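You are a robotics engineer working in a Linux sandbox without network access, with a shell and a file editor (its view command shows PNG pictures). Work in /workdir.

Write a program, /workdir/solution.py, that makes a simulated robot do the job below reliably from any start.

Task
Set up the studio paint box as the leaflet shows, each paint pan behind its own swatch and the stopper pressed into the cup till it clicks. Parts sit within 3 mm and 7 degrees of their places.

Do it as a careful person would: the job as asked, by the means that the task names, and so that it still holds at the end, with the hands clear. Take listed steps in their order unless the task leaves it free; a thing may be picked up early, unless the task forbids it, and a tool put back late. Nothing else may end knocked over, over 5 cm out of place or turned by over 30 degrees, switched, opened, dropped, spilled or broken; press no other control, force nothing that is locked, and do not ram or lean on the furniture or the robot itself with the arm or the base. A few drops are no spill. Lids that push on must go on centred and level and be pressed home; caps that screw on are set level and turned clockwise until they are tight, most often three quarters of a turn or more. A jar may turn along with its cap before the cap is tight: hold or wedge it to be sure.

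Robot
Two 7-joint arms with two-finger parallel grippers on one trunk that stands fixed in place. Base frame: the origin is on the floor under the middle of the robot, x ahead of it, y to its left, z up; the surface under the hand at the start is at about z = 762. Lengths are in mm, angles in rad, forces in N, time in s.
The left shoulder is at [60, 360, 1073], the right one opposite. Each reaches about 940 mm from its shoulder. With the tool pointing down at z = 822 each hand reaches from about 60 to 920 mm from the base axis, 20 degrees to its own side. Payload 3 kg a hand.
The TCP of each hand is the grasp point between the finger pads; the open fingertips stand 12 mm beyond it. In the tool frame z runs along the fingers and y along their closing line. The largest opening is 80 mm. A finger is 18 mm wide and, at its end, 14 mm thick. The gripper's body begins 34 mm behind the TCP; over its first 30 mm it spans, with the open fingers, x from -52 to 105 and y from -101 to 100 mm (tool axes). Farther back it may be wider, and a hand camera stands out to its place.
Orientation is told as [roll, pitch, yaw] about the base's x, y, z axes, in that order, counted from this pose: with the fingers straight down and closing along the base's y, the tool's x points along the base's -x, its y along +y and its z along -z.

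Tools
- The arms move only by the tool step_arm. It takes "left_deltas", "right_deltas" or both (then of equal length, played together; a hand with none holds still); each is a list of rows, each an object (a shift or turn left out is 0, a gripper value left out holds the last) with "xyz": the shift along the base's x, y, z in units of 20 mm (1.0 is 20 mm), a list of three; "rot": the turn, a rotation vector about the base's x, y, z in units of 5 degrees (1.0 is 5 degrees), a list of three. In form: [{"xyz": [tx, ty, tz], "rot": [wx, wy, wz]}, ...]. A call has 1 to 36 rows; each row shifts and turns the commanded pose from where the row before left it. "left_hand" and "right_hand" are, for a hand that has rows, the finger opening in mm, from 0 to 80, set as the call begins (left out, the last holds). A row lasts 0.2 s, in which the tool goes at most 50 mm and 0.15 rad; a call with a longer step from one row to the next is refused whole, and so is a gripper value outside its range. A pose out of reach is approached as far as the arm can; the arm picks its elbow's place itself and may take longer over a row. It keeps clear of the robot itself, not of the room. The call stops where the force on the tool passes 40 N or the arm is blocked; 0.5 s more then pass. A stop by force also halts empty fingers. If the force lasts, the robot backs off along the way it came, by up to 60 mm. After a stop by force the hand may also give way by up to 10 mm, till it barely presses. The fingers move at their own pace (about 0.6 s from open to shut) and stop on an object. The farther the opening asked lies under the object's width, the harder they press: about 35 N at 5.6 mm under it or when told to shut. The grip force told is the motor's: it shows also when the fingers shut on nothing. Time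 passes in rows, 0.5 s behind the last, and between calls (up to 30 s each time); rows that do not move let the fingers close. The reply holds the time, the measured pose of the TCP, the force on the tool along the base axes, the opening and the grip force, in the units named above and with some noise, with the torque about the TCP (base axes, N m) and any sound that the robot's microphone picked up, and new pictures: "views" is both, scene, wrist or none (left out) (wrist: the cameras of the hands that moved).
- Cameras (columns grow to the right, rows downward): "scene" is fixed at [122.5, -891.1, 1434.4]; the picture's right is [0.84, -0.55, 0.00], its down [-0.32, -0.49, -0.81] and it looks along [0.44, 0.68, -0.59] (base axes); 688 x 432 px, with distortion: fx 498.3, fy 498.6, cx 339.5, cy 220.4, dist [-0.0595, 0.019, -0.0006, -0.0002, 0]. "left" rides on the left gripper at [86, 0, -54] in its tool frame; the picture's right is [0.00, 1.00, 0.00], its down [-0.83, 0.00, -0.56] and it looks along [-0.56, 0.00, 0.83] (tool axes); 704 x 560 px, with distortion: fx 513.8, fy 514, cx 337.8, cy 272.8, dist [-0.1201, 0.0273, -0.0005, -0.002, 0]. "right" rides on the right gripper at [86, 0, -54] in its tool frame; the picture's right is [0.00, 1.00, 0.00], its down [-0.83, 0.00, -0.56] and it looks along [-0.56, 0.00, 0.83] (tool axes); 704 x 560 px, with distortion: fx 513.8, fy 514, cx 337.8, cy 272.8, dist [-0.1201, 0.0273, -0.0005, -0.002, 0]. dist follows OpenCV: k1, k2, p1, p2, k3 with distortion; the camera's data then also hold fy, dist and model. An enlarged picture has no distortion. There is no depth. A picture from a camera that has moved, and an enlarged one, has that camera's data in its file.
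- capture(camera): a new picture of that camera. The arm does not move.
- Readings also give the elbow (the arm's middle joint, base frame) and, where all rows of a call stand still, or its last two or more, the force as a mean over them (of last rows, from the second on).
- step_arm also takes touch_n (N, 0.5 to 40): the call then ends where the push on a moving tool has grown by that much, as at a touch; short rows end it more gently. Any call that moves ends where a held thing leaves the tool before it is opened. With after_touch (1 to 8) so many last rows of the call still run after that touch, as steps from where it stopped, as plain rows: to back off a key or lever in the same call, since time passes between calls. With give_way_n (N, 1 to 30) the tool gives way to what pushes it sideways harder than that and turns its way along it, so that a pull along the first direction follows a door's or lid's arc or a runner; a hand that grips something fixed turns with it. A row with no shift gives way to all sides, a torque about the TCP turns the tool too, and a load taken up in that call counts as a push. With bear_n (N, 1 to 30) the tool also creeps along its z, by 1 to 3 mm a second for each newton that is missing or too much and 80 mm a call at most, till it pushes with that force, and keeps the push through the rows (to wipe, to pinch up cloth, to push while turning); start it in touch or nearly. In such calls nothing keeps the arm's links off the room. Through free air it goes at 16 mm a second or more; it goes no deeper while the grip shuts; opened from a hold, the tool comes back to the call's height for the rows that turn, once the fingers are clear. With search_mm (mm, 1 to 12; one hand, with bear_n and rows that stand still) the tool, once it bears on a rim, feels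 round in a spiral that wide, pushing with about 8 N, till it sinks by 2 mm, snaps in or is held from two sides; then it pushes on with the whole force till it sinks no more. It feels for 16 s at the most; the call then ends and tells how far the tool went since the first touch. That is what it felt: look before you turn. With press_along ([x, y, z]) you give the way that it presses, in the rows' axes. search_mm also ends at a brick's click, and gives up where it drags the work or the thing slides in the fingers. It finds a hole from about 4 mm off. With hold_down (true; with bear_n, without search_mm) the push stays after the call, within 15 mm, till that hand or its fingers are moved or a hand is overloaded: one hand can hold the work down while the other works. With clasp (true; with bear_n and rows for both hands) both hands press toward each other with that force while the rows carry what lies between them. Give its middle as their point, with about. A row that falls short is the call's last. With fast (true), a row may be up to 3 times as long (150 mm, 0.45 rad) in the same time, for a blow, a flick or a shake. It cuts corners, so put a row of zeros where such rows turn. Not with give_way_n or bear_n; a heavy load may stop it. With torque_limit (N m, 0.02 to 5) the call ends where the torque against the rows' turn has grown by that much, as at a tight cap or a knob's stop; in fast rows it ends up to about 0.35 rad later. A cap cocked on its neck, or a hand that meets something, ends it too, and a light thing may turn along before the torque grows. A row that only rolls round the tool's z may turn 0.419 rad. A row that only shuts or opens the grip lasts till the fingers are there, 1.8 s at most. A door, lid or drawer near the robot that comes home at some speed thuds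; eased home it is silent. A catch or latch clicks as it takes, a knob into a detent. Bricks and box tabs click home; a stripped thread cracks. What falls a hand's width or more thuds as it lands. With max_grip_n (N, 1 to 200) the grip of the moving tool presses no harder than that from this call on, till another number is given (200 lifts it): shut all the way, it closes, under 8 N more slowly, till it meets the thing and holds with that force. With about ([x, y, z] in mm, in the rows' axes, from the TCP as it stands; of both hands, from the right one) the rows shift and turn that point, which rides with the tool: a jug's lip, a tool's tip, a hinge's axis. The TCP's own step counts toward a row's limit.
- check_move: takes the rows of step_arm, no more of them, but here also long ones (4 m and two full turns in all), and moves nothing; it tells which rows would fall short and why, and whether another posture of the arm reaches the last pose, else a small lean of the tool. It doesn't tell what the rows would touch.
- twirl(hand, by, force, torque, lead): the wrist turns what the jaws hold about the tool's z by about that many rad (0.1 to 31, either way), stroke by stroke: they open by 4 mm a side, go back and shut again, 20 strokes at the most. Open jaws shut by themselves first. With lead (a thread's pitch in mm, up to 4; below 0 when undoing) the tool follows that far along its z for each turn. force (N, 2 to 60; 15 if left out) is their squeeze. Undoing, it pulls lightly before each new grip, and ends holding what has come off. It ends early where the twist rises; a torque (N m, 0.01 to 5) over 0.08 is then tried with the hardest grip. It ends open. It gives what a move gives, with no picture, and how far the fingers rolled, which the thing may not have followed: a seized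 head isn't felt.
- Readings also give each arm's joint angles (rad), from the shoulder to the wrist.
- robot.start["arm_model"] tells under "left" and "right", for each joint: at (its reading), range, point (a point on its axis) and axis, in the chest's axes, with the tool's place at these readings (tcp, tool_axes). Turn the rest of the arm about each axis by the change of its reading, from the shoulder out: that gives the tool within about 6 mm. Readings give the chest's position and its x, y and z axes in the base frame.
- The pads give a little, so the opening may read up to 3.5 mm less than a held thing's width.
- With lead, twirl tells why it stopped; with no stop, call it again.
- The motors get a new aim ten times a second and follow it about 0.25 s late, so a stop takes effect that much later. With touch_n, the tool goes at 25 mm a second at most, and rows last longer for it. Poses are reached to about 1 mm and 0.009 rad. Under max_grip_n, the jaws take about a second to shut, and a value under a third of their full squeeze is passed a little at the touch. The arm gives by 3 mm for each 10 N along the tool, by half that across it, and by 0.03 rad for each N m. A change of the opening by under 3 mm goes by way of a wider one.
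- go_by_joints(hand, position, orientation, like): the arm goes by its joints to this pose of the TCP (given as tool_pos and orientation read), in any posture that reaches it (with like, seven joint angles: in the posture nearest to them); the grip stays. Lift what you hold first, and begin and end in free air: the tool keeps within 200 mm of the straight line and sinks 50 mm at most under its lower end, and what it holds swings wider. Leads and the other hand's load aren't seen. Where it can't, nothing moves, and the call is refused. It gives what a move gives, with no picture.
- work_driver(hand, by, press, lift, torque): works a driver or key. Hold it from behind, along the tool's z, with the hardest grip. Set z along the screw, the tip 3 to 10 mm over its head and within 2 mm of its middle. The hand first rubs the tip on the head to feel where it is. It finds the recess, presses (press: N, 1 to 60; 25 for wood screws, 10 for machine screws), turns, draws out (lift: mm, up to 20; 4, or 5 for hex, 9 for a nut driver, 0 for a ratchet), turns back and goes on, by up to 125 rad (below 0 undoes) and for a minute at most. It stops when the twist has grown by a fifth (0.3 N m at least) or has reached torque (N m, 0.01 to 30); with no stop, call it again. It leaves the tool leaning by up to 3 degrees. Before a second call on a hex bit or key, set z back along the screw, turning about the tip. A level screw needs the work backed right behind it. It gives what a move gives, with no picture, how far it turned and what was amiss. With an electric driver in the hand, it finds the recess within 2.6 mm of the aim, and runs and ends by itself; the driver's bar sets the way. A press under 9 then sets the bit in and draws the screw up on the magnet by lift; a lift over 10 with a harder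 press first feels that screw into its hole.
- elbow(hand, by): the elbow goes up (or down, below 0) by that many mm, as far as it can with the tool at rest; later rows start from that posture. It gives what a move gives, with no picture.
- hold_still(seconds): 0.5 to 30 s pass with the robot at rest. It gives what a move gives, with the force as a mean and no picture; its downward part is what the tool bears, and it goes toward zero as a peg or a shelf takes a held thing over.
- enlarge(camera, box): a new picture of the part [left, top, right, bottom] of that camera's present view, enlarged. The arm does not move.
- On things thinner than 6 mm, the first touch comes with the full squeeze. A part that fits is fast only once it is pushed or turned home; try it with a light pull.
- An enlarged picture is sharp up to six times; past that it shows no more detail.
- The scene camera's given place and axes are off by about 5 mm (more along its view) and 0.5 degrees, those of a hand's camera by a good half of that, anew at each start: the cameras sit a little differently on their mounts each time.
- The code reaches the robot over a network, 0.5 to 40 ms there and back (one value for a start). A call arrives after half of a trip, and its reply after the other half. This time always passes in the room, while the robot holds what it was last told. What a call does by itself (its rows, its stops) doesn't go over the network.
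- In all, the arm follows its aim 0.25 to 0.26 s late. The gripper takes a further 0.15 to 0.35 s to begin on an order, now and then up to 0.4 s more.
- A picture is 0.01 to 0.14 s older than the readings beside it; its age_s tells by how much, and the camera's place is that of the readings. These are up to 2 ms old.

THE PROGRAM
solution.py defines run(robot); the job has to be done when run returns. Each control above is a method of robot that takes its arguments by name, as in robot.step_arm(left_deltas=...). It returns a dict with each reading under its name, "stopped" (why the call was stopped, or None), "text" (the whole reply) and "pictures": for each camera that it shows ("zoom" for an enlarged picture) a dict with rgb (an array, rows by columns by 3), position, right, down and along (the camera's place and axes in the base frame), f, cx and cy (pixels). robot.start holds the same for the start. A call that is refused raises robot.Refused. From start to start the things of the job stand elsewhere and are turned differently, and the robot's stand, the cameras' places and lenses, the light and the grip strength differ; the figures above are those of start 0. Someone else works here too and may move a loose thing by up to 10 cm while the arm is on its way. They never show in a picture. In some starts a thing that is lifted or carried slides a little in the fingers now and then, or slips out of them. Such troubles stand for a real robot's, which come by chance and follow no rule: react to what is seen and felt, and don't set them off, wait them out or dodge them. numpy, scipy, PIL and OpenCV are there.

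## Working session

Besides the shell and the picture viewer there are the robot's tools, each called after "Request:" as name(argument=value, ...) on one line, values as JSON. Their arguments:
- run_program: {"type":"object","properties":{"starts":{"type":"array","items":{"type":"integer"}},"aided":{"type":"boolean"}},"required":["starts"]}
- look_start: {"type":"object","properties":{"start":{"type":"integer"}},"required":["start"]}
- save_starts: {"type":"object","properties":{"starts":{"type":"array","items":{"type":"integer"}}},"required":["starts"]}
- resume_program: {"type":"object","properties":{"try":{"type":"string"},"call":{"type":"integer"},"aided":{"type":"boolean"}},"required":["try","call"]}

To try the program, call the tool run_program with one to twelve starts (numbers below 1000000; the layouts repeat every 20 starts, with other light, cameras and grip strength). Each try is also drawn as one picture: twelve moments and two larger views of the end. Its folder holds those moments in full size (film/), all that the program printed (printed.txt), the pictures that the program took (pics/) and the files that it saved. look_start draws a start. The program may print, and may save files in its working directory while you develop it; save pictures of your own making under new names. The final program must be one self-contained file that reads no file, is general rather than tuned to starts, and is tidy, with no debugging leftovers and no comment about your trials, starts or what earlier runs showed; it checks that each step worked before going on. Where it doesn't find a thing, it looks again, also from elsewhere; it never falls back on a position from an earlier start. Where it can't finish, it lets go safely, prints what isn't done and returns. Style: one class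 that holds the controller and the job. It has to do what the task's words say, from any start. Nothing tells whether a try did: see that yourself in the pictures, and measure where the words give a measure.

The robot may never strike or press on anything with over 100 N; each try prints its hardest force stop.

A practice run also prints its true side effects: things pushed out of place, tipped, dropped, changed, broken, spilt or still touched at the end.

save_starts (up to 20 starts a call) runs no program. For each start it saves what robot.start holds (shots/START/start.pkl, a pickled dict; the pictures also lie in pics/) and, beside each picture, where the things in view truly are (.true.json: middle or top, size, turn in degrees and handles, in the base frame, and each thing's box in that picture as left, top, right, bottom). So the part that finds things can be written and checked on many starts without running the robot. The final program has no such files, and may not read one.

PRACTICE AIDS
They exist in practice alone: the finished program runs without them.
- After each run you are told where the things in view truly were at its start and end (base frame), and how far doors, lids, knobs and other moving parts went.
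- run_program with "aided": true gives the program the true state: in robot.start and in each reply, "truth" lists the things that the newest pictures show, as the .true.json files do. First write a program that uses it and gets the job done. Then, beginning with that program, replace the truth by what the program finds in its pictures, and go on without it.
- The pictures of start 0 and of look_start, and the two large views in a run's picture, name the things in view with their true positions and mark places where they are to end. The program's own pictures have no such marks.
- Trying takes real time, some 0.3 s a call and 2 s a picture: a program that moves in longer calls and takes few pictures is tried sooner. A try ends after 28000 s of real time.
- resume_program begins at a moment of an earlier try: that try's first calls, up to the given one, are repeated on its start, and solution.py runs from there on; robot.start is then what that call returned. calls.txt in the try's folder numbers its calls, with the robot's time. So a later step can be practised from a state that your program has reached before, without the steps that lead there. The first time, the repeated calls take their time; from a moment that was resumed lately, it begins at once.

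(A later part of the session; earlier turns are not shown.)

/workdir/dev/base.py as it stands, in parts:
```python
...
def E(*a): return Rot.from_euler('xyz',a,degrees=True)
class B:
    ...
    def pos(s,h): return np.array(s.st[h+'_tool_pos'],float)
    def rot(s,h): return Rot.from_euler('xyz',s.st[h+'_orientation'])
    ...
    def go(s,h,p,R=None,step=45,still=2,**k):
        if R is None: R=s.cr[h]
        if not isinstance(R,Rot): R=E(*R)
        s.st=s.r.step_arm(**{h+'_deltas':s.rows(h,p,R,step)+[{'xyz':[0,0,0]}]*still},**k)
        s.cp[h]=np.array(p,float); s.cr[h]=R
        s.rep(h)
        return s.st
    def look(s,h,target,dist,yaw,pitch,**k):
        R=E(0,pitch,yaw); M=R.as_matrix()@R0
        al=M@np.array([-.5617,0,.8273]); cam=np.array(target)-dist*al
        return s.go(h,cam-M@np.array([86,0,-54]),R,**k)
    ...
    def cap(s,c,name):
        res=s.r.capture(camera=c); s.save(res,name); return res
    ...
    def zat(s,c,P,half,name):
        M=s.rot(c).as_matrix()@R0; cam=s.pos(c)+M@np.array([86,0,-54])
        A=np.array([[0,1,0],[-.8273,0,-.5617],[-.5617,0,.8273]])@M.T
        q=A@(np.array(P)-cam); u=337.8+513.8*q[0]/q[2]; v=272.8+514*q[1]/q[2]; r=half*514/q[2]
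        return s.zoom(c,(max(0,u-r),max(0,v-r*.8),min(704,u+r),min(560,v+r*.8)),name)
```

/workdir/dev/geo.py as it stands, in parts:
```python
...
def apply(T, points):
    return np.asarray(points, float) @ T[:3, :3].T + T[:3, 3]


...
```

View /workdir/dev/out/a.png

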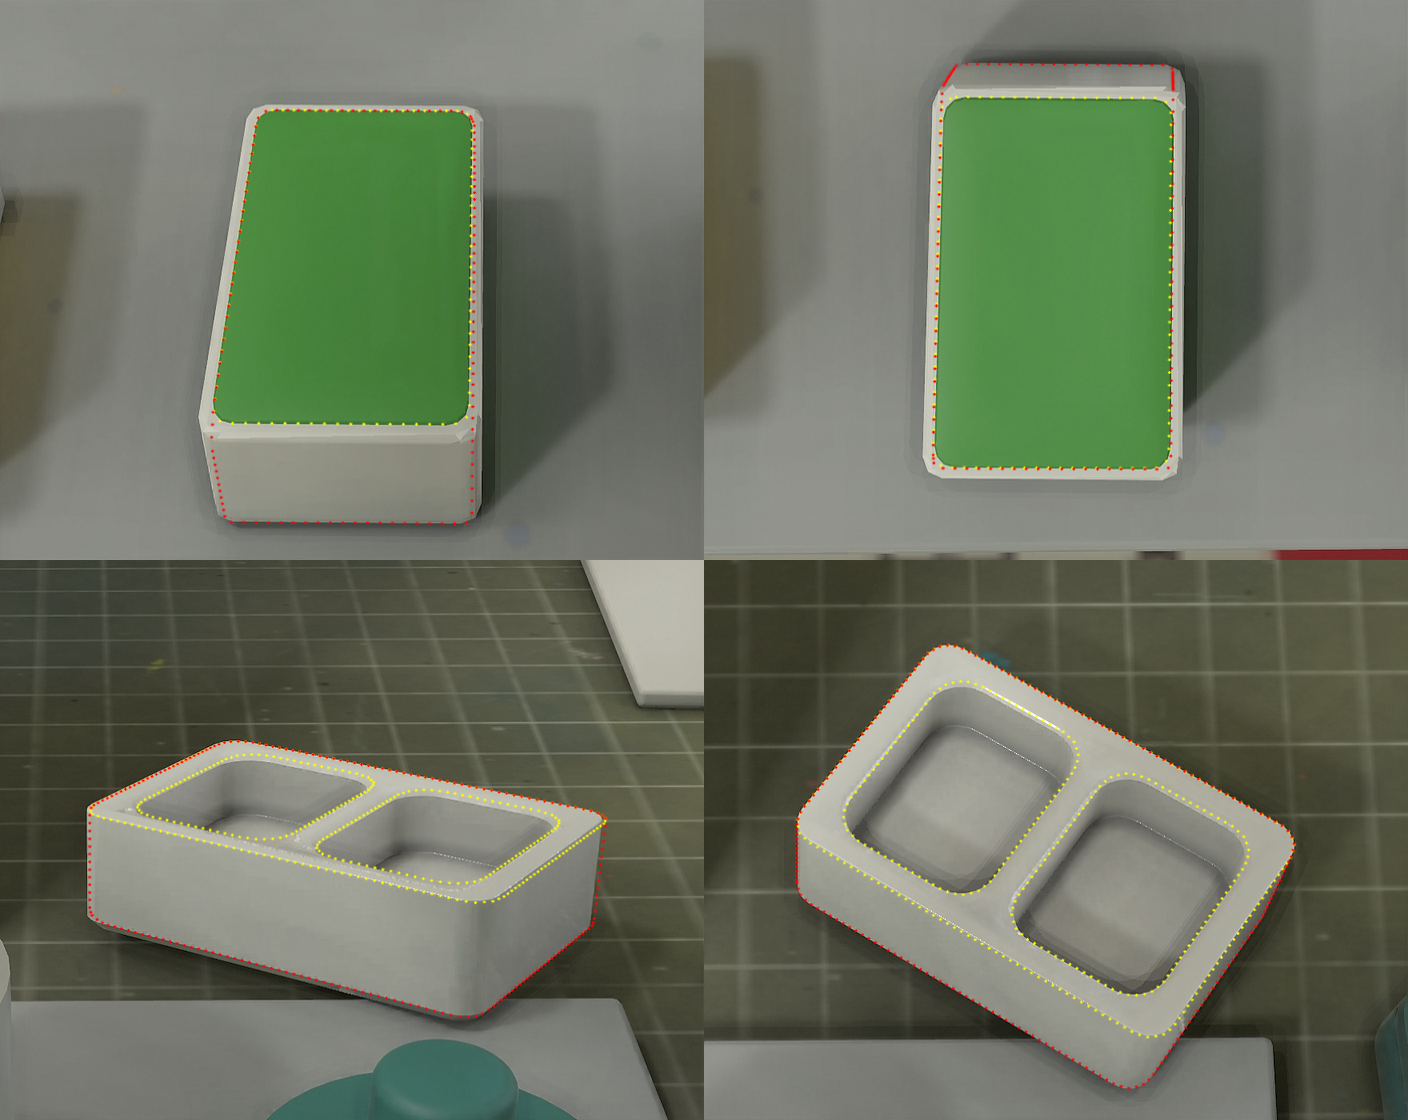

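View /workdir/dev/out/b.png

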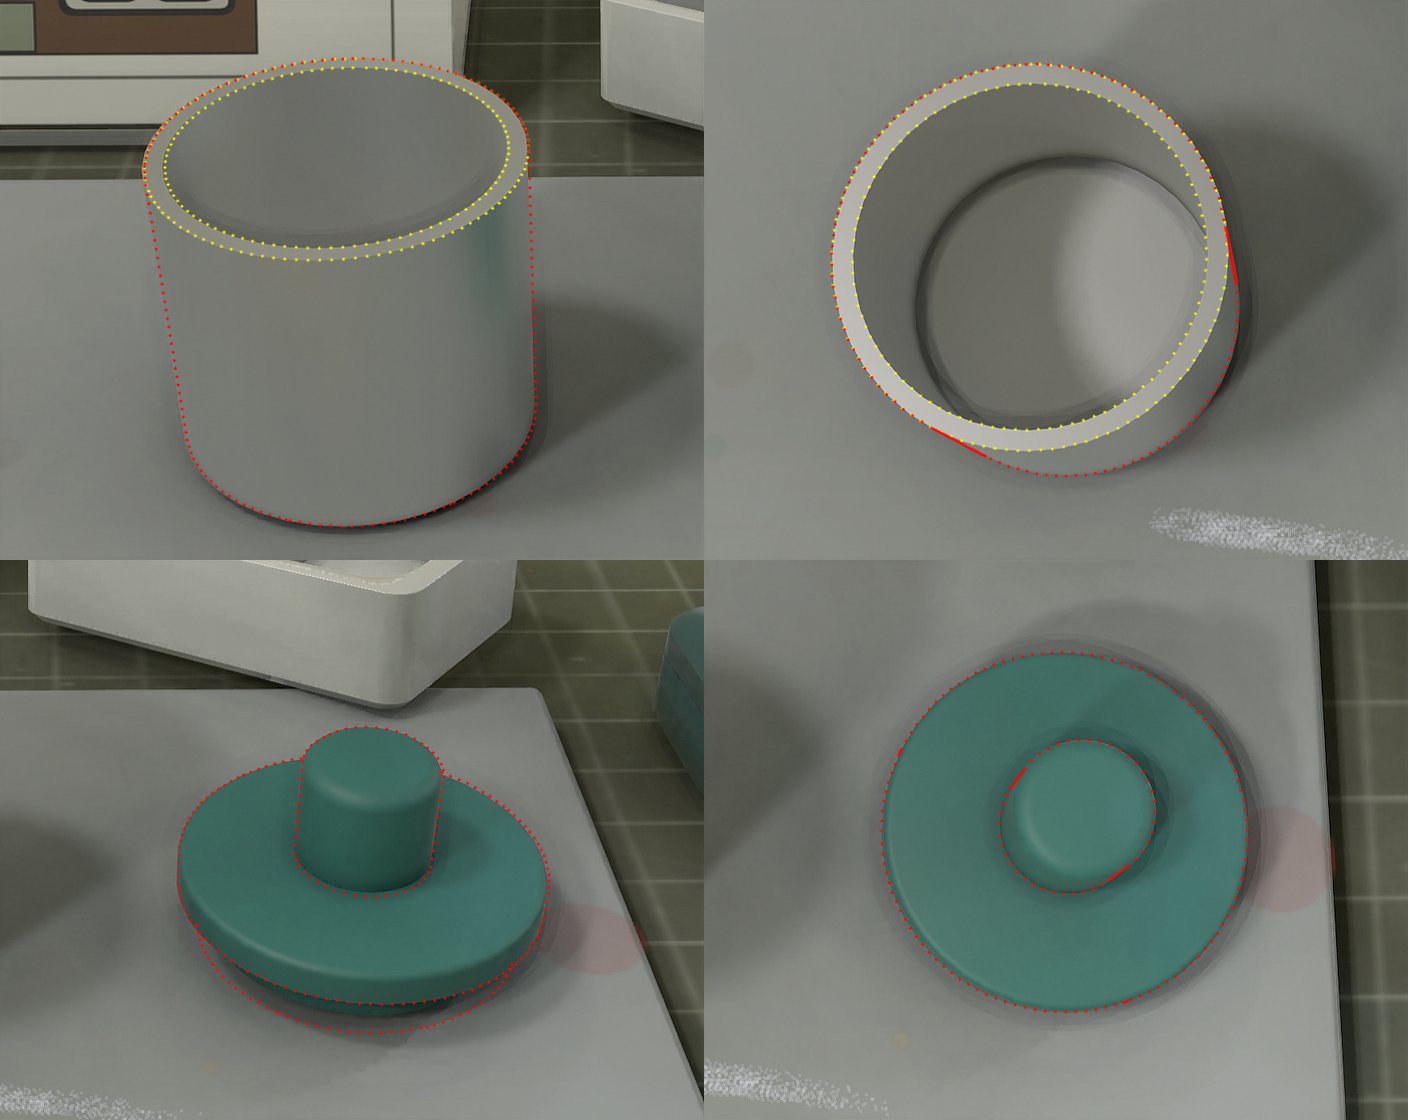

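```bash
cd /workdir; cat dev/base.py > solution.py; cat >> solution.py <<'EOF'
def run(robot):
    b=B(robot); h='right'
    def sync(): b.cp[h]=b.pos(h); b.cr[h]=b.rot(h)
    def to(p,R=None,**k):
        sync(); return b.go(h,p,R,**k)
    def fine(p,R,n=3):
        for i in range(n): to(p,R,still=0)
    b.look(h,(700,-420,815),260,0,-22)
    b.cap(h,'above'); b.zat(h,(700,-420,815),85,'abovez')
    b.look(h,(590,-190,792),260,90,-35)
    b.zat(h,(590,-190,792),30,'clipside')
    b.look(h,(600,-550,782),260,0,-42)
    b.zat(h,(600,-550,782),40,'stopside'); b.zat(h,(509,-500,778),35,'panside')
    # touch the box top with shut fingers
    to((500,-250,900),(0,0,90),right_hand=0)
    to((565,-186,805),(0,0,90))
    to((565,-186,793),(0,0,90),step=1,touch_n=4,still=0); print(b.st['text'])
    b.st=robot.hold_still(seconds=.5); print(b.st['right_tool_pos'],b.st['right_mean force'])
    to((565,-186,860),(0,0,90),right_hand=48)
    # green pan
    P=np.array([509.0,-499.6,770+22.5]); R=(0,0,89)
    to(P+[0,0,60],R); b.cap(h,'pick')
    to(P+[0,0,10],R); fine(P+[0,0,10],R); to(P,R,step=5)
    to(P,R,right_hand=0,still=4); print(b.st['text']); b.cap(h,'held0')
    to(P+[0,0,60],R,step=15); b.cap(h,'held1'); b.zat(h,b.pos(h)-[0,0,13],32,'held1z')
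    T=np.array([519.0+.8,-185.2-.8,785.9-1.2]); Rb=E(1.13,0,-87.34)
    S=T+Rb.apply([-85,-46,22.5]); R=Rb*E(0,0,180)
    to(S+[0,0,60],R,step=25); b.cap(h,'place')
    to(S+[0,0,3],R,step=15); fine(S+[0,0,3],R,4); b.cap(h,'hover')
    for k in range(5):
        to(b.pos(h)*[0,0,1]+S*[1,1,0]+[0,0,-3],R,step=1,touch_n=6,still=0)
        if b.st['stopped']: break
    print(b.st['text'])
    b.st=robot.hold_still(seconds=.5); print(b.st['right_tool_pos'],b.st['right_mean force']); b.cap(h,'seat')
    to(b.pos(h),R,right_hand=45,still=3); to(b.pos(h)+[0,0,70],R,step=15); b.cap(h,'after'); b.zat(h,S-[0,0,20],40,'afterz')
    # small moves near full stretch
    for x in (800,830,845,855,862):
        G=np.array([x,-560,900.]); R=(0,0,90)
        if x==800: to((500,-560,900),R); R=(0,0,0); to((600,-600,900),R)
        G=np.array([x-32,-640,900.]); R=(0,0,0)
        to(G,R); fine(G,R,2); print(b.st['right_joint angles'])
    r=robot.check_move(right_deltas=[{'xyz':[2,0,0]}]); print(r)
EOF
```

```text
(no output)
```

Request:
run_program(starts=[0], aided=true)

```text
start 0: the program ran to its end; ended at 68 s after 61 calls; force stops 0; side effects: none; picture: runs/005_start0/film.png
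truly, at the start (base frame, mm): studio paint box middle [520.0, -186.0, 781.0], turned -87.0 degrees; yellow paint pan middle [509.0, -446.0, 778.0], turned -87.0 degrees; orange paint pan middle [509.0, 66.0, 778.0], turned -92.0 degrees; red paint pan middle [575.0, 12.0, 778.0], turned -90.0 degrees; pink paint pan middle [509.0, 174.0, 778.0], turned -95.0 degrees; purple paint pan middle [509.0, -554.0, 778.0], turned -95.0 degrees; blue paint pan middle [575.0, 120.0, 778.0], turned -93.0 degrees; teal paint pan middle [510.0, 3.0, 778.0], turned 36.0 degrees; green paint pan middle [509.0, -500.0, 778.0], turned -91.0 degrees; beige paint pan middle [575.0, 66.0, 778.0], turned -86.0 degrees; brown paint pan middle [509.0, -392.0, 778.0], turned -94.0 degrees; black paint pan middle [491.0, 126.0, 778.0], turned 102.0 degrees; white paint pan middle [575.0, 174.0, 778.0], turned -89.0 degrees; mixing dish middle [682.0, -549.0, 776.0], turned -125.0 degrees; water cup middle [602.0, -483.0, 789.0], turned -90.0 degrees; studio paintbrush middle [635.0, 90.0, 782.0], turned -180.0 degrees
truly, at the end (base frame, mm): studio paint box middle [520.0, -186.0, 781.0], turned -87.0 degrees; yellow paint pan middle [509.0, -446.0, 778.0], turned -87.0 degrees; red paint pan middle [575.0, 12.0, 778.0], turned -90.0 degrees; purple paint pan middle [509.0, -554.0, 778.0], turned -95.0 degrees; blue paint pan middle [575.0, 120.0, 778.0], turned -93.0 degrees; green paint pan middle [469.0, -103.0, 785.0], turned -87.0 degrees; beige paint pan middle [575.0, 66.0, 778.0], turned -86.0 degrees; brown paint pan middle [509.0, -392.0, 778.0], turned -94.0 degrees; white paint pan middle [575.0, 174.0, 778.0], turned -89.0 degrees; mixing dish middle [682.0, -549.0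, 776.0], turned -125.0 degrees; water cup middle [602.0, -483.0, 789.0], turned -90.0 degrees; studio paintbrush middle [635.0, 90.0, 782.0], turned -180.0 degrees; cup stopper middle [602.0, -551.0, 782.0], turned -90.0 degrees; large canvas panel middle [825.0, -705.0, 764.0], turned -93.0 degrees; gold foil scrap middle [901.0, -523.0, 764.0], turned -80.0 degrees; watercolour set lid middle [635.0, -675.0, 779.0], turned to -0.0 degrees (shut 0.0, open 184.0)
truly, parts that move: watercolour set lid turns from 0 (shut) to 184 (open) degrees: -0 at the start, -0 to -0 on the way, -0 at the end
here)', 'right hand would fall short': 'row 1 (row 1: the arm is stretched; short by 39.0 mm and 0.0 rad; no clear posture reaches the last pose from here)', 'truth': [{'name': 'studio paint box', 'centre': [520.0, -186.0, 781.0], 'size': [280.0, 176.0, 39.0], 'yaw': -87.0, 'tilt': 1, 'foot_top_z': [759.0, 802.0]}, {'name': 'yellow paint pan', 'centre': [509.0, -446.0, 778.0], 'size': [26.0, 38.0, 17.0], 'yaw': -87.0, 'tilt': 0, 'foot_top_z': [770.0, 787.0]}, {'name': 'orange paint pan', 'centre': [509.0, 66.0, 778.0], 'size': [26.0, 38.0, 17.0], 'yaw': -92.0, 'tilt': 0, 'foot_top_z': [770.0, 787.0]}, {'name': 'red paint pan', 'centre': [575.0, 12.0, 778.0], 'size': [26.0, 38.0, 17.0], 'yaw': -90.0, 'tilt': 0, 'foot_top_z': [770.0, 787.0]}, {'name': 'pink paint pan', 'centre': [509.0, 174.0, 778.0], 'size': [26.0, 38.0, 17.0], 'yaw': -95.0, 'tilt': 0, 'foot_top_z': [770.0, 787.0]}, {'name': 'purple paint pan', 'centre': [509.0, -554.0, 778.0], 'size': [26.0, 38.0, 17.0], 'yaw': -95.0, 'tilt': 0, 'foot_top_z': [770.0, 787.0]}, {'name': 'blue paint pan', 'centre': [575.0, 120.0, 778.0], 'size': [26.0, 38.0, 17.0], 'yaw': -93.0, 'tilt': 0, 'foot_top_z': [770.0, 787.0]}, {'name':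 'teal paint pan', 'centre': [510.0, 3.0, 778.0], 'size': [26.0, 38.0, 17.0], 'yaw': 36.0, 'tilt': 0, 'foot_top_z': [770.0, 787.0]}, {'name': 'green paint pan', 'centre': [469.0, -103.0, 785.0], 'size': [26.0, 38.0, 17.0], 'yaw': -87.0, 'tilt': 1, 'foot_top_z': [776.0, 794.0]}, {'name': 'beige paint pan', 'centre': [575.0, 66.0, 778.0], 'size': [26.0, 38.0, 17.0], 'yaw': -86.0, 'tilt': 0, 'foot_top_z': [770.0, 787.0]}, {'name': 'brown paint pan', 'centre': [509.0, -392.0, 778.0], 'size': [26.0, 38.0, 17.0], 'yaw': -94.0, 'tilt': 0, 'foot_top_z': [770.0, 787.0]}, {'name': 'black paint pan', 'centre': [491.0, 126.0, 778.0], 'size': [26.0, 38.0, 17.0], 'yaw': 102.0, 'tilt': 0, 'foot_top_z': [770.0, 787.0]}, {'name': 'white paint pan', 'centre': [575.0, 174.0, 778.0], 'size': [26.0, 38.0, 17.0], 'yaw': -89.0, 'tilt': 0, 'foot_top_z': [770.0, 787.0]}, {'name': 'mixing dish', 'centre': [682.0, -549.0, 776.0], 'size': [64.0, 42.0, 18.0], 'yaw': -125.0, 'tilt': 8, 'foot_top_z': [762.0, 789.0]}, {'name': 'water cup', 'centre': [602.0, -483.0, 789.0], 'size': [42.0, 42.0, 38.0], 'yaw': -90.0, 'tilt': 0, 'foot_top_z': [770.0, 808.0]}, {'name': 'studio paintbrush', 'centre': [635.0, 90.0, 782.0], 'size': [9.0, 9.0, 176.0], 'yaw': -180.0, 'tilt': 90, 'foot_top_z': [777.0, 788.0]}], 'pictures': {}}
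```

```bash
cd /workdir; ls; ls dev runs; cut -c1-220 runs/005_start0/printed.txt | head -120
```

```text
dev
pics
runs
shots
solution.py
start0
dev:
ba.py
base.py
geo.py
out
t1.py
t10.py
t2.py
t3.py
t4.py
t5.py
t6.py
t7.py
t8.py
t9.py
v.py
vis.py

runs:
002_start0
003_start0
005_start0
go right [ 584.  -420.   941.9] err [-0.8  0.8 -0.6] [ 0.16 -0.    0.18] F [-0.1, 0.4, 0.3] w 79.9 0.1 None 2.2
go right [ 590.  -331.6  889.5] err [-0.5  0.9 -0.4] [ 0.12 -0.14 -0.2 ] F [0.6, 0.0, -0.1] w 79.9 0.1 None 5.7
go right [ 447.6 -550.   861.5] err [-0.5  1.3  0.3] [0.21 0.12 0.08] F [0.4, 0.3, 0.8] w 79.9 0.0 None 9.1
go right [ 500. -250.  900.] err [-0.1 -0.6 -0.7] [ 0.17 -0.29  0.18] F [0.2, 0.4, -0.3] w 0.2 23.1 None 12.7
go right [ 565. -186.  805.] err [ 0.2 -0.9  2.6] [0.   0.   0.01] F [0.3, 0.8, 0.8] w 0.2 22.7 None 14.2
go right [ 565. -186.  793.] err [0.6 0.6 5.6] [0.   0.   0.01] F [0.1, -0.7, 0.5] w 0.2 22.4 stopped in row 9 (right hand): the force on the tool changed by as much as was asked; the commanded pose now lies on the row's
time: 16.5
left_tool_pos: [623.8, 229.0, 1032.9]
left_orientation: [-0.001, 0.0, 0.0]
left_contact_force: [0.7, 0.3, -0.6]
left_torque: [-0.01, 0.01, -0.01]
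left_gripper_width: 80.1
left_finger_force: 0.0
left_joint angles: [0.134, 0.129, 0.096, 2.007, -0.014, 1.005, 0.239]
left_elbow: [182.1, 334.2, 1374.2]
right_tool_pos: [565.6, -185.4, 798.6]
right_orientation: [0.0, 0.0, 1.571]
right_contact_force: [0.1, -0.7, 0.5]
right_torque: [-0.01, -0.03, 0.02]
right_gripper_width: 0.2
right_finger_force: 22.4
right_joint angles: [0.045, 0.473, 0.26, 2.253, -0.272, 0.443, -1.047]
right_elbow: [275.2, -328.5, 1315.6]
right joints allow a turn about the tool's z of: [4.014, -3.142]
chest position: [0.2, -0.1, 1073.1]
chest axes: [[1.0, 0.0, 0.0], [0.0, 1.0, 0.0], [0.0, 0.0, 1.0]]
stopped in row 9 (right hand): the force on the tool changed by as much as was asked; the commanded pose now lies on the row's line, as far along as the tool got
[564.6, -185.0, 798.6] [-0.14, 0.22, 0.16]
go right [ 565. -186.  860.] err [ 0.6 -1.8 -0.3] [ 0.06 -0.11  0.07] F [-0.2, 1.1, -0.6] w 47.4 0.0 None 18.9
go right [ 509.  -499.6  852.5] err [-2.   2.1 -0.8] [-0.11  0.06 -0.13] F [-0.3, 0.2, 0.9] w 47.4 0.0 None 21.4
go right [ 509.  -499.6  802.5] err [ 1.7 -0.3  1.6] [-0.11  0.   -0.13] F [0.4, -0.3, 0.0] w 47.4 0.0 None 22.8
go right [ 509.  -499.6  802.5] err [-0.1 -0.4  0.2] [-0.11  0.   -0.13] F [0.3, -0.5, 0.1] w 47.4 0.0 None 23.5
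go right [ 509.  -499.6  802.5] err [-0.1 -0.4  0.1] [-0.11  0.   -0.13] F [-0.7, 0.5, -0.4] w 47.4 0.0 None 24.3
go right [ 509.  -499.6  802.5] err [ 0.4  0.5 -0.6] [ 0.52 -0.01  0.32] F [-0.6, 0.6, -1.0] w 47.4 0.0 None 25.0
go right [ 509.  -499.6  792.5] err [-0.2 -0.4 -0.5] [0.12 0.28 0.32] F [0.7, 0.9, 0.6] w 47.4 0.1 None 26.3
go right [ 509.  -499.6  792.5] err [ 0.  -0.5 -0.2] [-0.12 -0.11 -0.19] F [-0.7, 0.2, 0.1] w 37.1 35.1 None 27.9
time: 27.9
left_tool_pos: [623.8, 228.9, 1032.9]
left_orientation: [-0.001, 0.0, 0.0]
left_contact_force: [0.0, 0.1, 0.4]
left_mean force: [0.05, -0.21, -0.11]
left_torque: [-0.02, -0.02, 0.01]
left_gripper_width: 80.1
left_finger_force: 0.0
left_joint angles: [0.134, 0.129, 0.096, 2.007, -0.014, 1.005, 0.239]
left_elbow: [182.1, 334.2, 1374.2]
right_tool_pos: [509.0, -500.1, 792.3]
right_orientation: [-0.002, 0.002, 1.55]
right_contact_force: [-0.7, 0.2, 0.1]
right_mean force: [0.12, -0.19, 0.12]
right_torque: [-0.01, 0.01, 0.01]
right_gripper_width: 37.1
right_finger_force: 35.1
right_joint angles: [-0.438, 0.36, 0.113, 2.478, -0.138, 0.307, -1.752]
right_elbow: [234.7, -429.5, 1340.8]
right joints allow a turn about the tool's z of: [4.712, -2.618]
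chest position: [0.2, -0.1, 1073.1]
chest axes: [[1.0, 0.0, 0.0], [0.0, 1.0, 0.0], [0.0, 0.0, 1.0]]
go right [ 509.  -499.6  852.5] err [-0.4  0.3 -0.5] [-0.12 -0.11 -0.19] F [-0.5, -0.2, 0.6] w 36.9 35.2 None 29.9
go right [ 469.5 -103.2  866.3] err [1.7 0.9 0. ] [-0.12  0.04  0.33] F [-0.1, -0.3, 0.2] w 36.9 35.2 None 34.1
go right [ 469.5 -103.2  809.3] err [0.6 0.6 0.5] [ 0.11  0.05 -0.18] F [0.1, -0.5, 0.2] w 36.9 35.2 None 35.9
go right [ 469.5 -103.2  809.3] err [ 0.  -0.3  0.6] [ 0.11  0.05 -0.18] F [-0.2, 0.6, -0.1] w 36.9 35.4 None 36.6
go right [ 469.5 -103.2  809.3] err [ 0.  -0.6 -0.5] [ 0.11  0.05 -0.18] F [-0.3, 0.1, -0.7] w 36.9 35.0 None 37.4
go right [ 469.5 -103.2  809.3] err [-0.3  1.2  0.6] [0.11 0.05 0.33] F [-0.6, -0.4, 0.0] w 36.9 34.7 None 38.1
go right [ 469.5 -103.2  809.3] err [ 0.1 -0.1 -0.2] [-0.28 -0.09 -0.13] F [-0.4, -0.2, -0.2] w 36.9 35.5 None 38.8
go right [ 469.5 -103.2  806.1] err [ 0.  -0.4 -0.5] [-0.4  -0.09 -0.07] F [0.1, 1.1, -0.5] w 36.9 35.4 None 40.2
go right [ 469.5 -103.2  802.6] err [ 0.1 -0.4  0.1] [ 0.28  0.05 -0.07] F [0.7, 0.5, 0.5] w 36.9 35.5 None 41.6
go right [ 469.5 -103.2  799.7] err [-0.6  0.  -0.4] [0.28 0.05 0.04] F [0.8, -0.3, 0.2] w 36.9 35.4 None 42.9
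go right [ 469.5 -103.2  796.3] err [-0.6  0.   2.9] [ 0.18 -0.07 -0.07] F [-0.8, -0.2, 0.4] w 36.9 34.6 stopped in row 4 (right hand): the force on the tool changed by as much as was asked; the commanded pose now lies o
time: 44.3
left_tool_pos: [623.8, 228.9, 1032.9]
left_orientation: [-0.001, 0.0, 0.0]
left_contact_force: [-0.6, -0.2, -0.5]
left_torque: [-0.02, 0.0, 0.01]
left_gripper_width: 80.1
left_finger_force: 0.0
left_joint angles: [0.134, 0.129, 0.096, 2.007, -0.014, 1.005, 0.239]
left_elbow: [182.1, 334.2, 1374.2]
right_tool_pos: [468.9, -103.2, 799.2]
right_orientation: [-0.021, -0.003, 1.616]
right_contact_force: [-0.8, -0.2, 0.4]
right_torque: [0.08, -0.01, -0.01]
right_gripper_width: 36.9
right_finger_force: 34.6
right_joint angles: [0.166, 0.384, 0.337, 2.438, -0.394, 0.344, -0.766]
right_elbow: [243.2, -301.2, 1336.7]
right joints allow a turn about the tool's z of: [3.84, -3.316]
chest position: [0.2, -0.2, 1073.1]
chest axes: [[1.0, 0.0, 0.0], [0.0, 1.0, 0.0001], [0.0, -0.0001, 1.0]]
stopped in row 4 (right hand): the force on the tool changed by as much as was asked; the commanded pose now lies on the row's line, as far along as the tool got
[469.0, -103.2, 799.2] [-0.1, -0.27, 0.49]
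go right [ 469.  -103.2  799.2] err [0.  0.1 0. ] [-0.24  0.2   0.45] F [0.6, -0.4, 0.6] w 44.7 0.1 None 46.7
go right [ 469.  -103.1  869.2] err [-0.2 -0.4 -1.3] [-0.12  0.09 -0.07] F [-0.5, 0.4, -0.3] w 44.7 0.1 None 48.6
go right [ 500. -560.  900.] err [-1.4  0.4 -0.7] [-0.   -0.4  -0.22] F [0.1, -0.2, 0.3] w 44.7 0.1 None 51.9
go right [ 600. -600.  900.] err [0.7 0.  1.4] [0.23 0.17 0.23] F [-0.2, 0.1, 0.7] w 44.7 0.1 None 55.2
go right [ 768. -640.  900.] err [ 0.3 -0.6  0.8] [ 0.   -0.11  0.17] F [-0.5, -0.5, 0.6] w 44.7 0.0 None 56.9
go right [ 768. -640.  900.] err [-0.4 -0.2 -0.3] [-0.   -0.06 -0.29] F [-0.4, -0.2, 0.5] w 44.7 0.0 None 57.7
go right [ 768. -640.  900.] err [-0.1  0.5 -0.1] [ 0.   -0.11  0.11] F [-0.6, 0.3, 0.3] w 44.7 0.1 None 58.4
[-0.305, 0.874, -0.106, 1.185, 0.094, 1.086, -0.421]
go right [ 798. -640.  900.] err [ 1.4 -0.3  0.9] [ 0.   -0.11  0.17] F [0.0, -0.1, -0.3] w 44.7 0.1 None 59.5
go right [ 798. -640.  900.] err [ 0.  -0.1 -0.5] [-0.   -0.11 -0.29] F [0.5, -0.3, 0.9] w 44.7 0.0 None 60.3
go right [ 798. -640.  900.] err [ 0.1  0.1 -0.4] [-0.11  0.29  0.  ] F [0.2, 0.4, 0.8] w 44.7 0.0 None 61.1
[-0.311, 1.037, -0.101, 0.894, 0.089, 1.22, -0.393]
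go right [ 813. -640.  900.] err [-1.  -0.7  0.9] [-0.11  0.29  0.  ] F [0.5, -0.1, -0.2] w 44.7 0.0 None 62.2
go right [ 813. -640.  900.] err [-0.4  0.3 -0.9] [ 0.11 -0.29  0.  ] F [0.5, 0.9, 0.4] w 44.7 0.1 None 63.0
go right [ 813. -640.  900.] err [-0.2  0.2  0.4] [ 0.11 -0.4   0.  ] F [0.1, -0.8, -0.3] w 44.7 0.1 None 63.7
[-0.319, 1.147, -0.094, 0.693, 0.093, 1.3, -0.382]
go right [ 823. -640.  900.] err [-7.8  0.4 -0.1] [-0.11  0.29  0.  ] F [-0.1, 0.3, 0.3] w 44.7 0.1 None 64.6
go right [ 823. -640.  900.] err [-7.7  0.4  0.3] [-0.11  0.29  0.  ] F [-0.2, -0.4, -0.1] w 44.7 0.0 None 65.3
go right [ 823. -640.  900.] err [-6.4  0.9  1.3] [-0.17  0.    0.  ] F [-0.7, 0.1, -0.4] w 44.7 0.1 None 66.0
[-0.326, 1.26, -0.093, 0.48, 0.086, 1.403, -0.37]
go right [ 830. -640.  900.] err [-13.5   1.1   0.8] [-0.17  0.11  0.  ] F [-0.8, -0.3, 0.3] w 44.7 0.1 None 66.8
go right [ 830. -640.  900.] err [-13.5   1.1   0.9] [-0.17  0.11  0.  ] F [-0.5, -0.6, -0.6] w 44.7 0.1 None 67.5
go right [ 830. -640.  900.] err [-12.8   2.    0.8] [-0.17  0.    0.  ] F [-1.0, 0.0, 0.1] w 44.7 0.1 None 68.3
[-0.326, 1.262, -0.091, 0.476, 0.086, 1.403, -0.368]
{'stopped': None, 'text': 'right hand would fall short: row 1 (row 1: the arm is stretched; short by 39.0 mm and 0.0 rad; no clear posture reaches the last pose from here)', 'right hand would fall short': 'row 1 (row 1: 
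```

```bash
cd /workdir; cat dev/geo.py dev/vis.py
```

```text
from types import SimpleNamespace as Record

import cv2
import numpy as np
from numpy.linalg import inv, norm
from scipy.spatial import ConvexHull
from scipy.spatial.transform import Rotation


# ---------------------------------------------------------------- geometry
# Poses are 4 x 4 matrices. Lengths are in mm; yaw, pitch and roll are in degrees.

def pose(xyz=(0, 0, 0), yaw=0.0, pitch=0.0, roll=0.0):
    T = np.eye(4)
    T[:3, :3] = Rotation.from_euler("ZYX", [yaw, pitch, roll], degrees=True).as_matrix()
    T[:3, 3] = xyz
    return T


def nudge(x):
    """The pose of a shift x[:3] with a rotation vector x[3:6]."""
    T = pose(x[:3])
    T[:3, :3] = cv2.Rodrigues(np.asarray(x[3:6], float))[0]
    return T


def gap(A, B):
    """Shift and rotation vector, along the base's axes, that lead from pose A to pose B."""
    return np.r_[B[:3, 3] - A[:3, 3], Rotation.from_matrix(B[:3, :3] @ A[:3, :3].T).as_rotvec()]


def advanced(T, x):
    """T after a shift and a turn about its own origin, both along the base's axes."""
    T = T.copy()
    T[:3, :3] = nudge(x)[:3, :3] @ T[:3, :3]
    T[:3, 3] += x[:3]
    return T


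def raised(T, by):
    return pose((0, 0, by)) @ T


def apply(T, points):
    return np.asarray(points, float) @ T[:3, :3].T + T[:3, 3]


def heading(T):
    return np.degrees(np.arctan2(T[1, 0], T[0, 0]))


def angle(a, b):
    return np.degrees(np.arccos(np.clip(a @ b / norm(a) / norm(b), -1, 1)))


def ring(a, b, r, z, at=(0, 0)):
    """Rectangle with half sides a and b and corner radius r at height z, anticlockwise."""
    steps = 1 if r == 0 else 3 if r < 6 else 10
    loop = []
    for k, (sx, sy) in enumerate(((1, 1), (-1, 1), (-1, -1), (1, -1))):
        t = (k + np.linspace(0, 1, steps + 1)) * np.pi / 2
        loop.append(np.c_[sx * (a - r) + r * np.cos(t) + at[0],
                          sy * (b - r) + r * np.sin(t) + at[1], np.full(len(t), z)])
    return np.vstack(loop)


def circle(r, z, at=(0, 0)):
    t = np.linspace(0, 2 * np.pi, 40 if r > 6 else 20, endpoint=False)
    return np.c_[r * np.cos(t) + at[0], r * np.sin(t) + at[1], np.full(len(t), z)]


def trace(loop, step=1.2):
    """Evenly spaced points along a closed loop, and the loop's direction at each."""
    sides = np.roll(loop, -1, 0) - loop
    lengths = norm(sides, axis=1)
    ends = np.cumsum(lengths)
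    s = np.arange(step / 2, ends[-1], step)
    k = np.searchsorted(ends, s)
    along = sides[k] / lengths[k, None]
    return loop[k] + along * (s - ends[k] + lengths[k])[:, None], along


def solid(*loops):
    """The convex body round some loops: its corners and its bounding planes."""
    points = np.vstack(loops)
    hull = ConvexHull(points)
    return Record(points=points[hull.vertices], planes=np.unique(hull.equations.round(4), axis=0))


def block(x, y, z):
    return solid([(a, b, c) for a in x for b in y for c in z])


def moved(solids, T):
    return [Record(points=apply(T, s.points), planes=s.planes @ inv(T)) for s in solids]


def outside(s, points):
    """How far each point lies outside a solid (below 0 within it)."""
    return (points @ s.planes[:, :3].T + s.planes[:, 3]).max(1)


def hidden(points, eye, solids, margin):
    """Which points a solid, grown by the margin, hides from the eye."""
    hid = np.zeros(len(points), bool)
    for s in solids:
        height = points @ s.planes[:, :3].T + s.planes[:, 3] - margin
        rate = (eye - points) @ s.planes[:, :3].T + 1e-9
        t = -height / rate
        hid |= np.where(rate < 0, t, 0).max(1).clip(0) < np.where(rate > 0, t, 1).min(1)
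    return hid


# ---------------------------------------------------------------- vision

def project(view, points, eye=None):
    """Pixel places of points of the base frame."""
    q = apply(inv(view.eye if eye is None else eye), points)
    depth = np.maximum(q[:, 2], 1.0)
    x, y = (q[:, 0] / depth).clip(-1.5, 1.5), (q[:, 1] / depth).clip(-1.5, 1.5)
    k1, k2, p1, p2, k3 = view.dist
    r = x * x + y * y
    gain = 1 + r * (k1 + r * (k2 + r * k3))
    return np.c_[x * gain + 2 * p1 * x * y + p2 * (r + 2 * x * x),
                 y * gain + 2 * p2 * x * y + p1 * (r + 2 * y * y)] * view.focal + view.centre


def sample(image, uv):
    uv = uv.astype(np.float32)
    return cv2.remap(image, uv[..., 0], uv[..., 1], cv2.INTER_LINEAR, borderMode=cv2.BORDER_REPLICATE)


def in_sight(view, uv):
    """Which pixel places lie in the picture and beside the fingers."""
    return cv2.remap(view.free, *uv.astype(np.float32).T[:, None], cv2.INTER_NEAREST)[0] > 0


def model_edges(shape, T, view, others):
    """The visible edge points of a shape in its own frame, their directions and their contrasts."""
    edges = [shape.marks]
    for s in shape.solids if shape.silhouette else []:
        q = apply(inv(view.eye) @ T, s.points)
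        corners = cv2.convexHull((q[:, :2] / q[:, 2:]).astype(np.float32), returnPoints=False)[:, 0]
        points, along = trace(s.points[corners])
        edges.append((points, along, np.zeros(len(points))))
    points, along, contrast = (np.concatenate(column) for column in zip(*edges))
    eye = view.eye[:3, 3]
    keep = in_sight(view, project(view, apply(T, points)))
    keep &= ~hidden(points, apply(inv(T), eye), shape.solids, -0.25)
    keep &= ~hidden(apply(T, points), eye, others, 0.3)
    return points[keep], along[keep], contrast[keep]


def find_edges(shape, T, view, others, reach):
    """For each visible edge point of a shape, the picture's best edge within reach mm of it."""
    points, along, contrast = model_edges(shape, T, view, others)
    if len(points) < 20:
        return None
    uv = project(view, apply(T, points))
    tangent = project(view, apply(T, points + 0.1 * along)) - uv
    tangent /= norm(tangent, axis=1, keepdims=True) + 1e-9
    normal = np.c_[-tangent[:, 1], tangent[:, 0]]
    scale = view.focal[0] / np.median(apply(inv(view.eye) @ T, points)[:, 2])
    span = max(reach * scale, 1.5)
    s = np.arange(-np.ceil(span) - 2, np.ceil(span) + 2.1, 0.5)
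    line = uv[:, None] + s[:, None] * normal[:, None]
    profile = np.mean([sample(view.rgb, line + k * tangent[:, None]) for k in (-1.5, 0, 1.5)], 0)
    slope, s = profile[:, 4:] - profile[:, :-4], s[2:-2]
    white = profile.min(2)
    strength = np.where(contrast[:, None] == 0, norm(slope, axis=2) / np.sqrt(3),
                        contrast[:, None] * (white[:, 4:] - white[:, :-4]))
    peak = (strength[:, 1:-1] >= strength[:, :-2]) & (strength[:, 1:-1] > strength[:, 2:])
    merit = np.sqrt(strength[:, 1:-1].clip(0)) * peak * np.exp(-0.5 * (s[1:-1] / span) ** 2)
    row, k = np.arange(len(uv)), merit.argmax(1) + 1
    before, top, after = (strength[row, k + i] for i in (-1, 0, 1))
    offset = s[k] + (0.25 * (before - after) / np.minimum(before - 2 * top + after, -1e-6)).clip(-0.5, 0.5)
    weight = (merit.max(1) > 0) * ((top - 2.0) / 8.0).clip(0, 1)
    return Record(points=points, uv=uv + offset[:, None] * normal, normal=normal, weight=weight,
                  scale=scale, contrast=contrast)


def misfit(edges, T, view, eye=None):
    """How far, in mm, the shape's edge points lie from the edges found for them."""
    return ((project(view, apply(T, edges.points), eye) - edges.uv) * edges.normal).sum(1) / edges.scale


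def solve(residual, weight, spread, soft, x):
    """Robust least squares; each unknown is expected within its spread of 0."""
    spread = np.asarray(spread, float)
    r = residual(x)
    J = np.array([(residual(x + step) - r) * 1e3 for step in np.diag(spread) * 1e-3]).T
    y = np.zeros(len(x))
    for _ in range(6):
        w = weight / (1 + ((r + J @ y) / soft) ** 2) / 0.5 ** 2
        y = np.linalg.solve(J.T @ (J * w[:, None]) + np.eye(len(x)), -J.T @ (w * r) - x / spread)
    return x + y * spread


def refine(shape, guess, view, others=(), spread=(8, 8, 8, 0.08, 0.08, 0.15), reaches=(3, 2, 1.2, 0.8, 0.6)):
    """Fit a shape's pose to the edges in a picture. Gives it and the share of edges that agree."""
    x = np.zeros(6)
    for reach in reaches:
        edges = find_edges(shape, guess @ nudge(x), view, others, reach)
        if edges is None:
            return guess, 0.0
        x = solve(lambda x: misfit(edges, guess @ nudge(x), view), edges.weight, spread, reach / 3, x)
    T = guess @ nudge(x)
    return T, float(np.mean((edges.weight > 0.1) & (abs(misfit(edges, T, view)) < max(0.4, 0.8 / edges.scale))))
```

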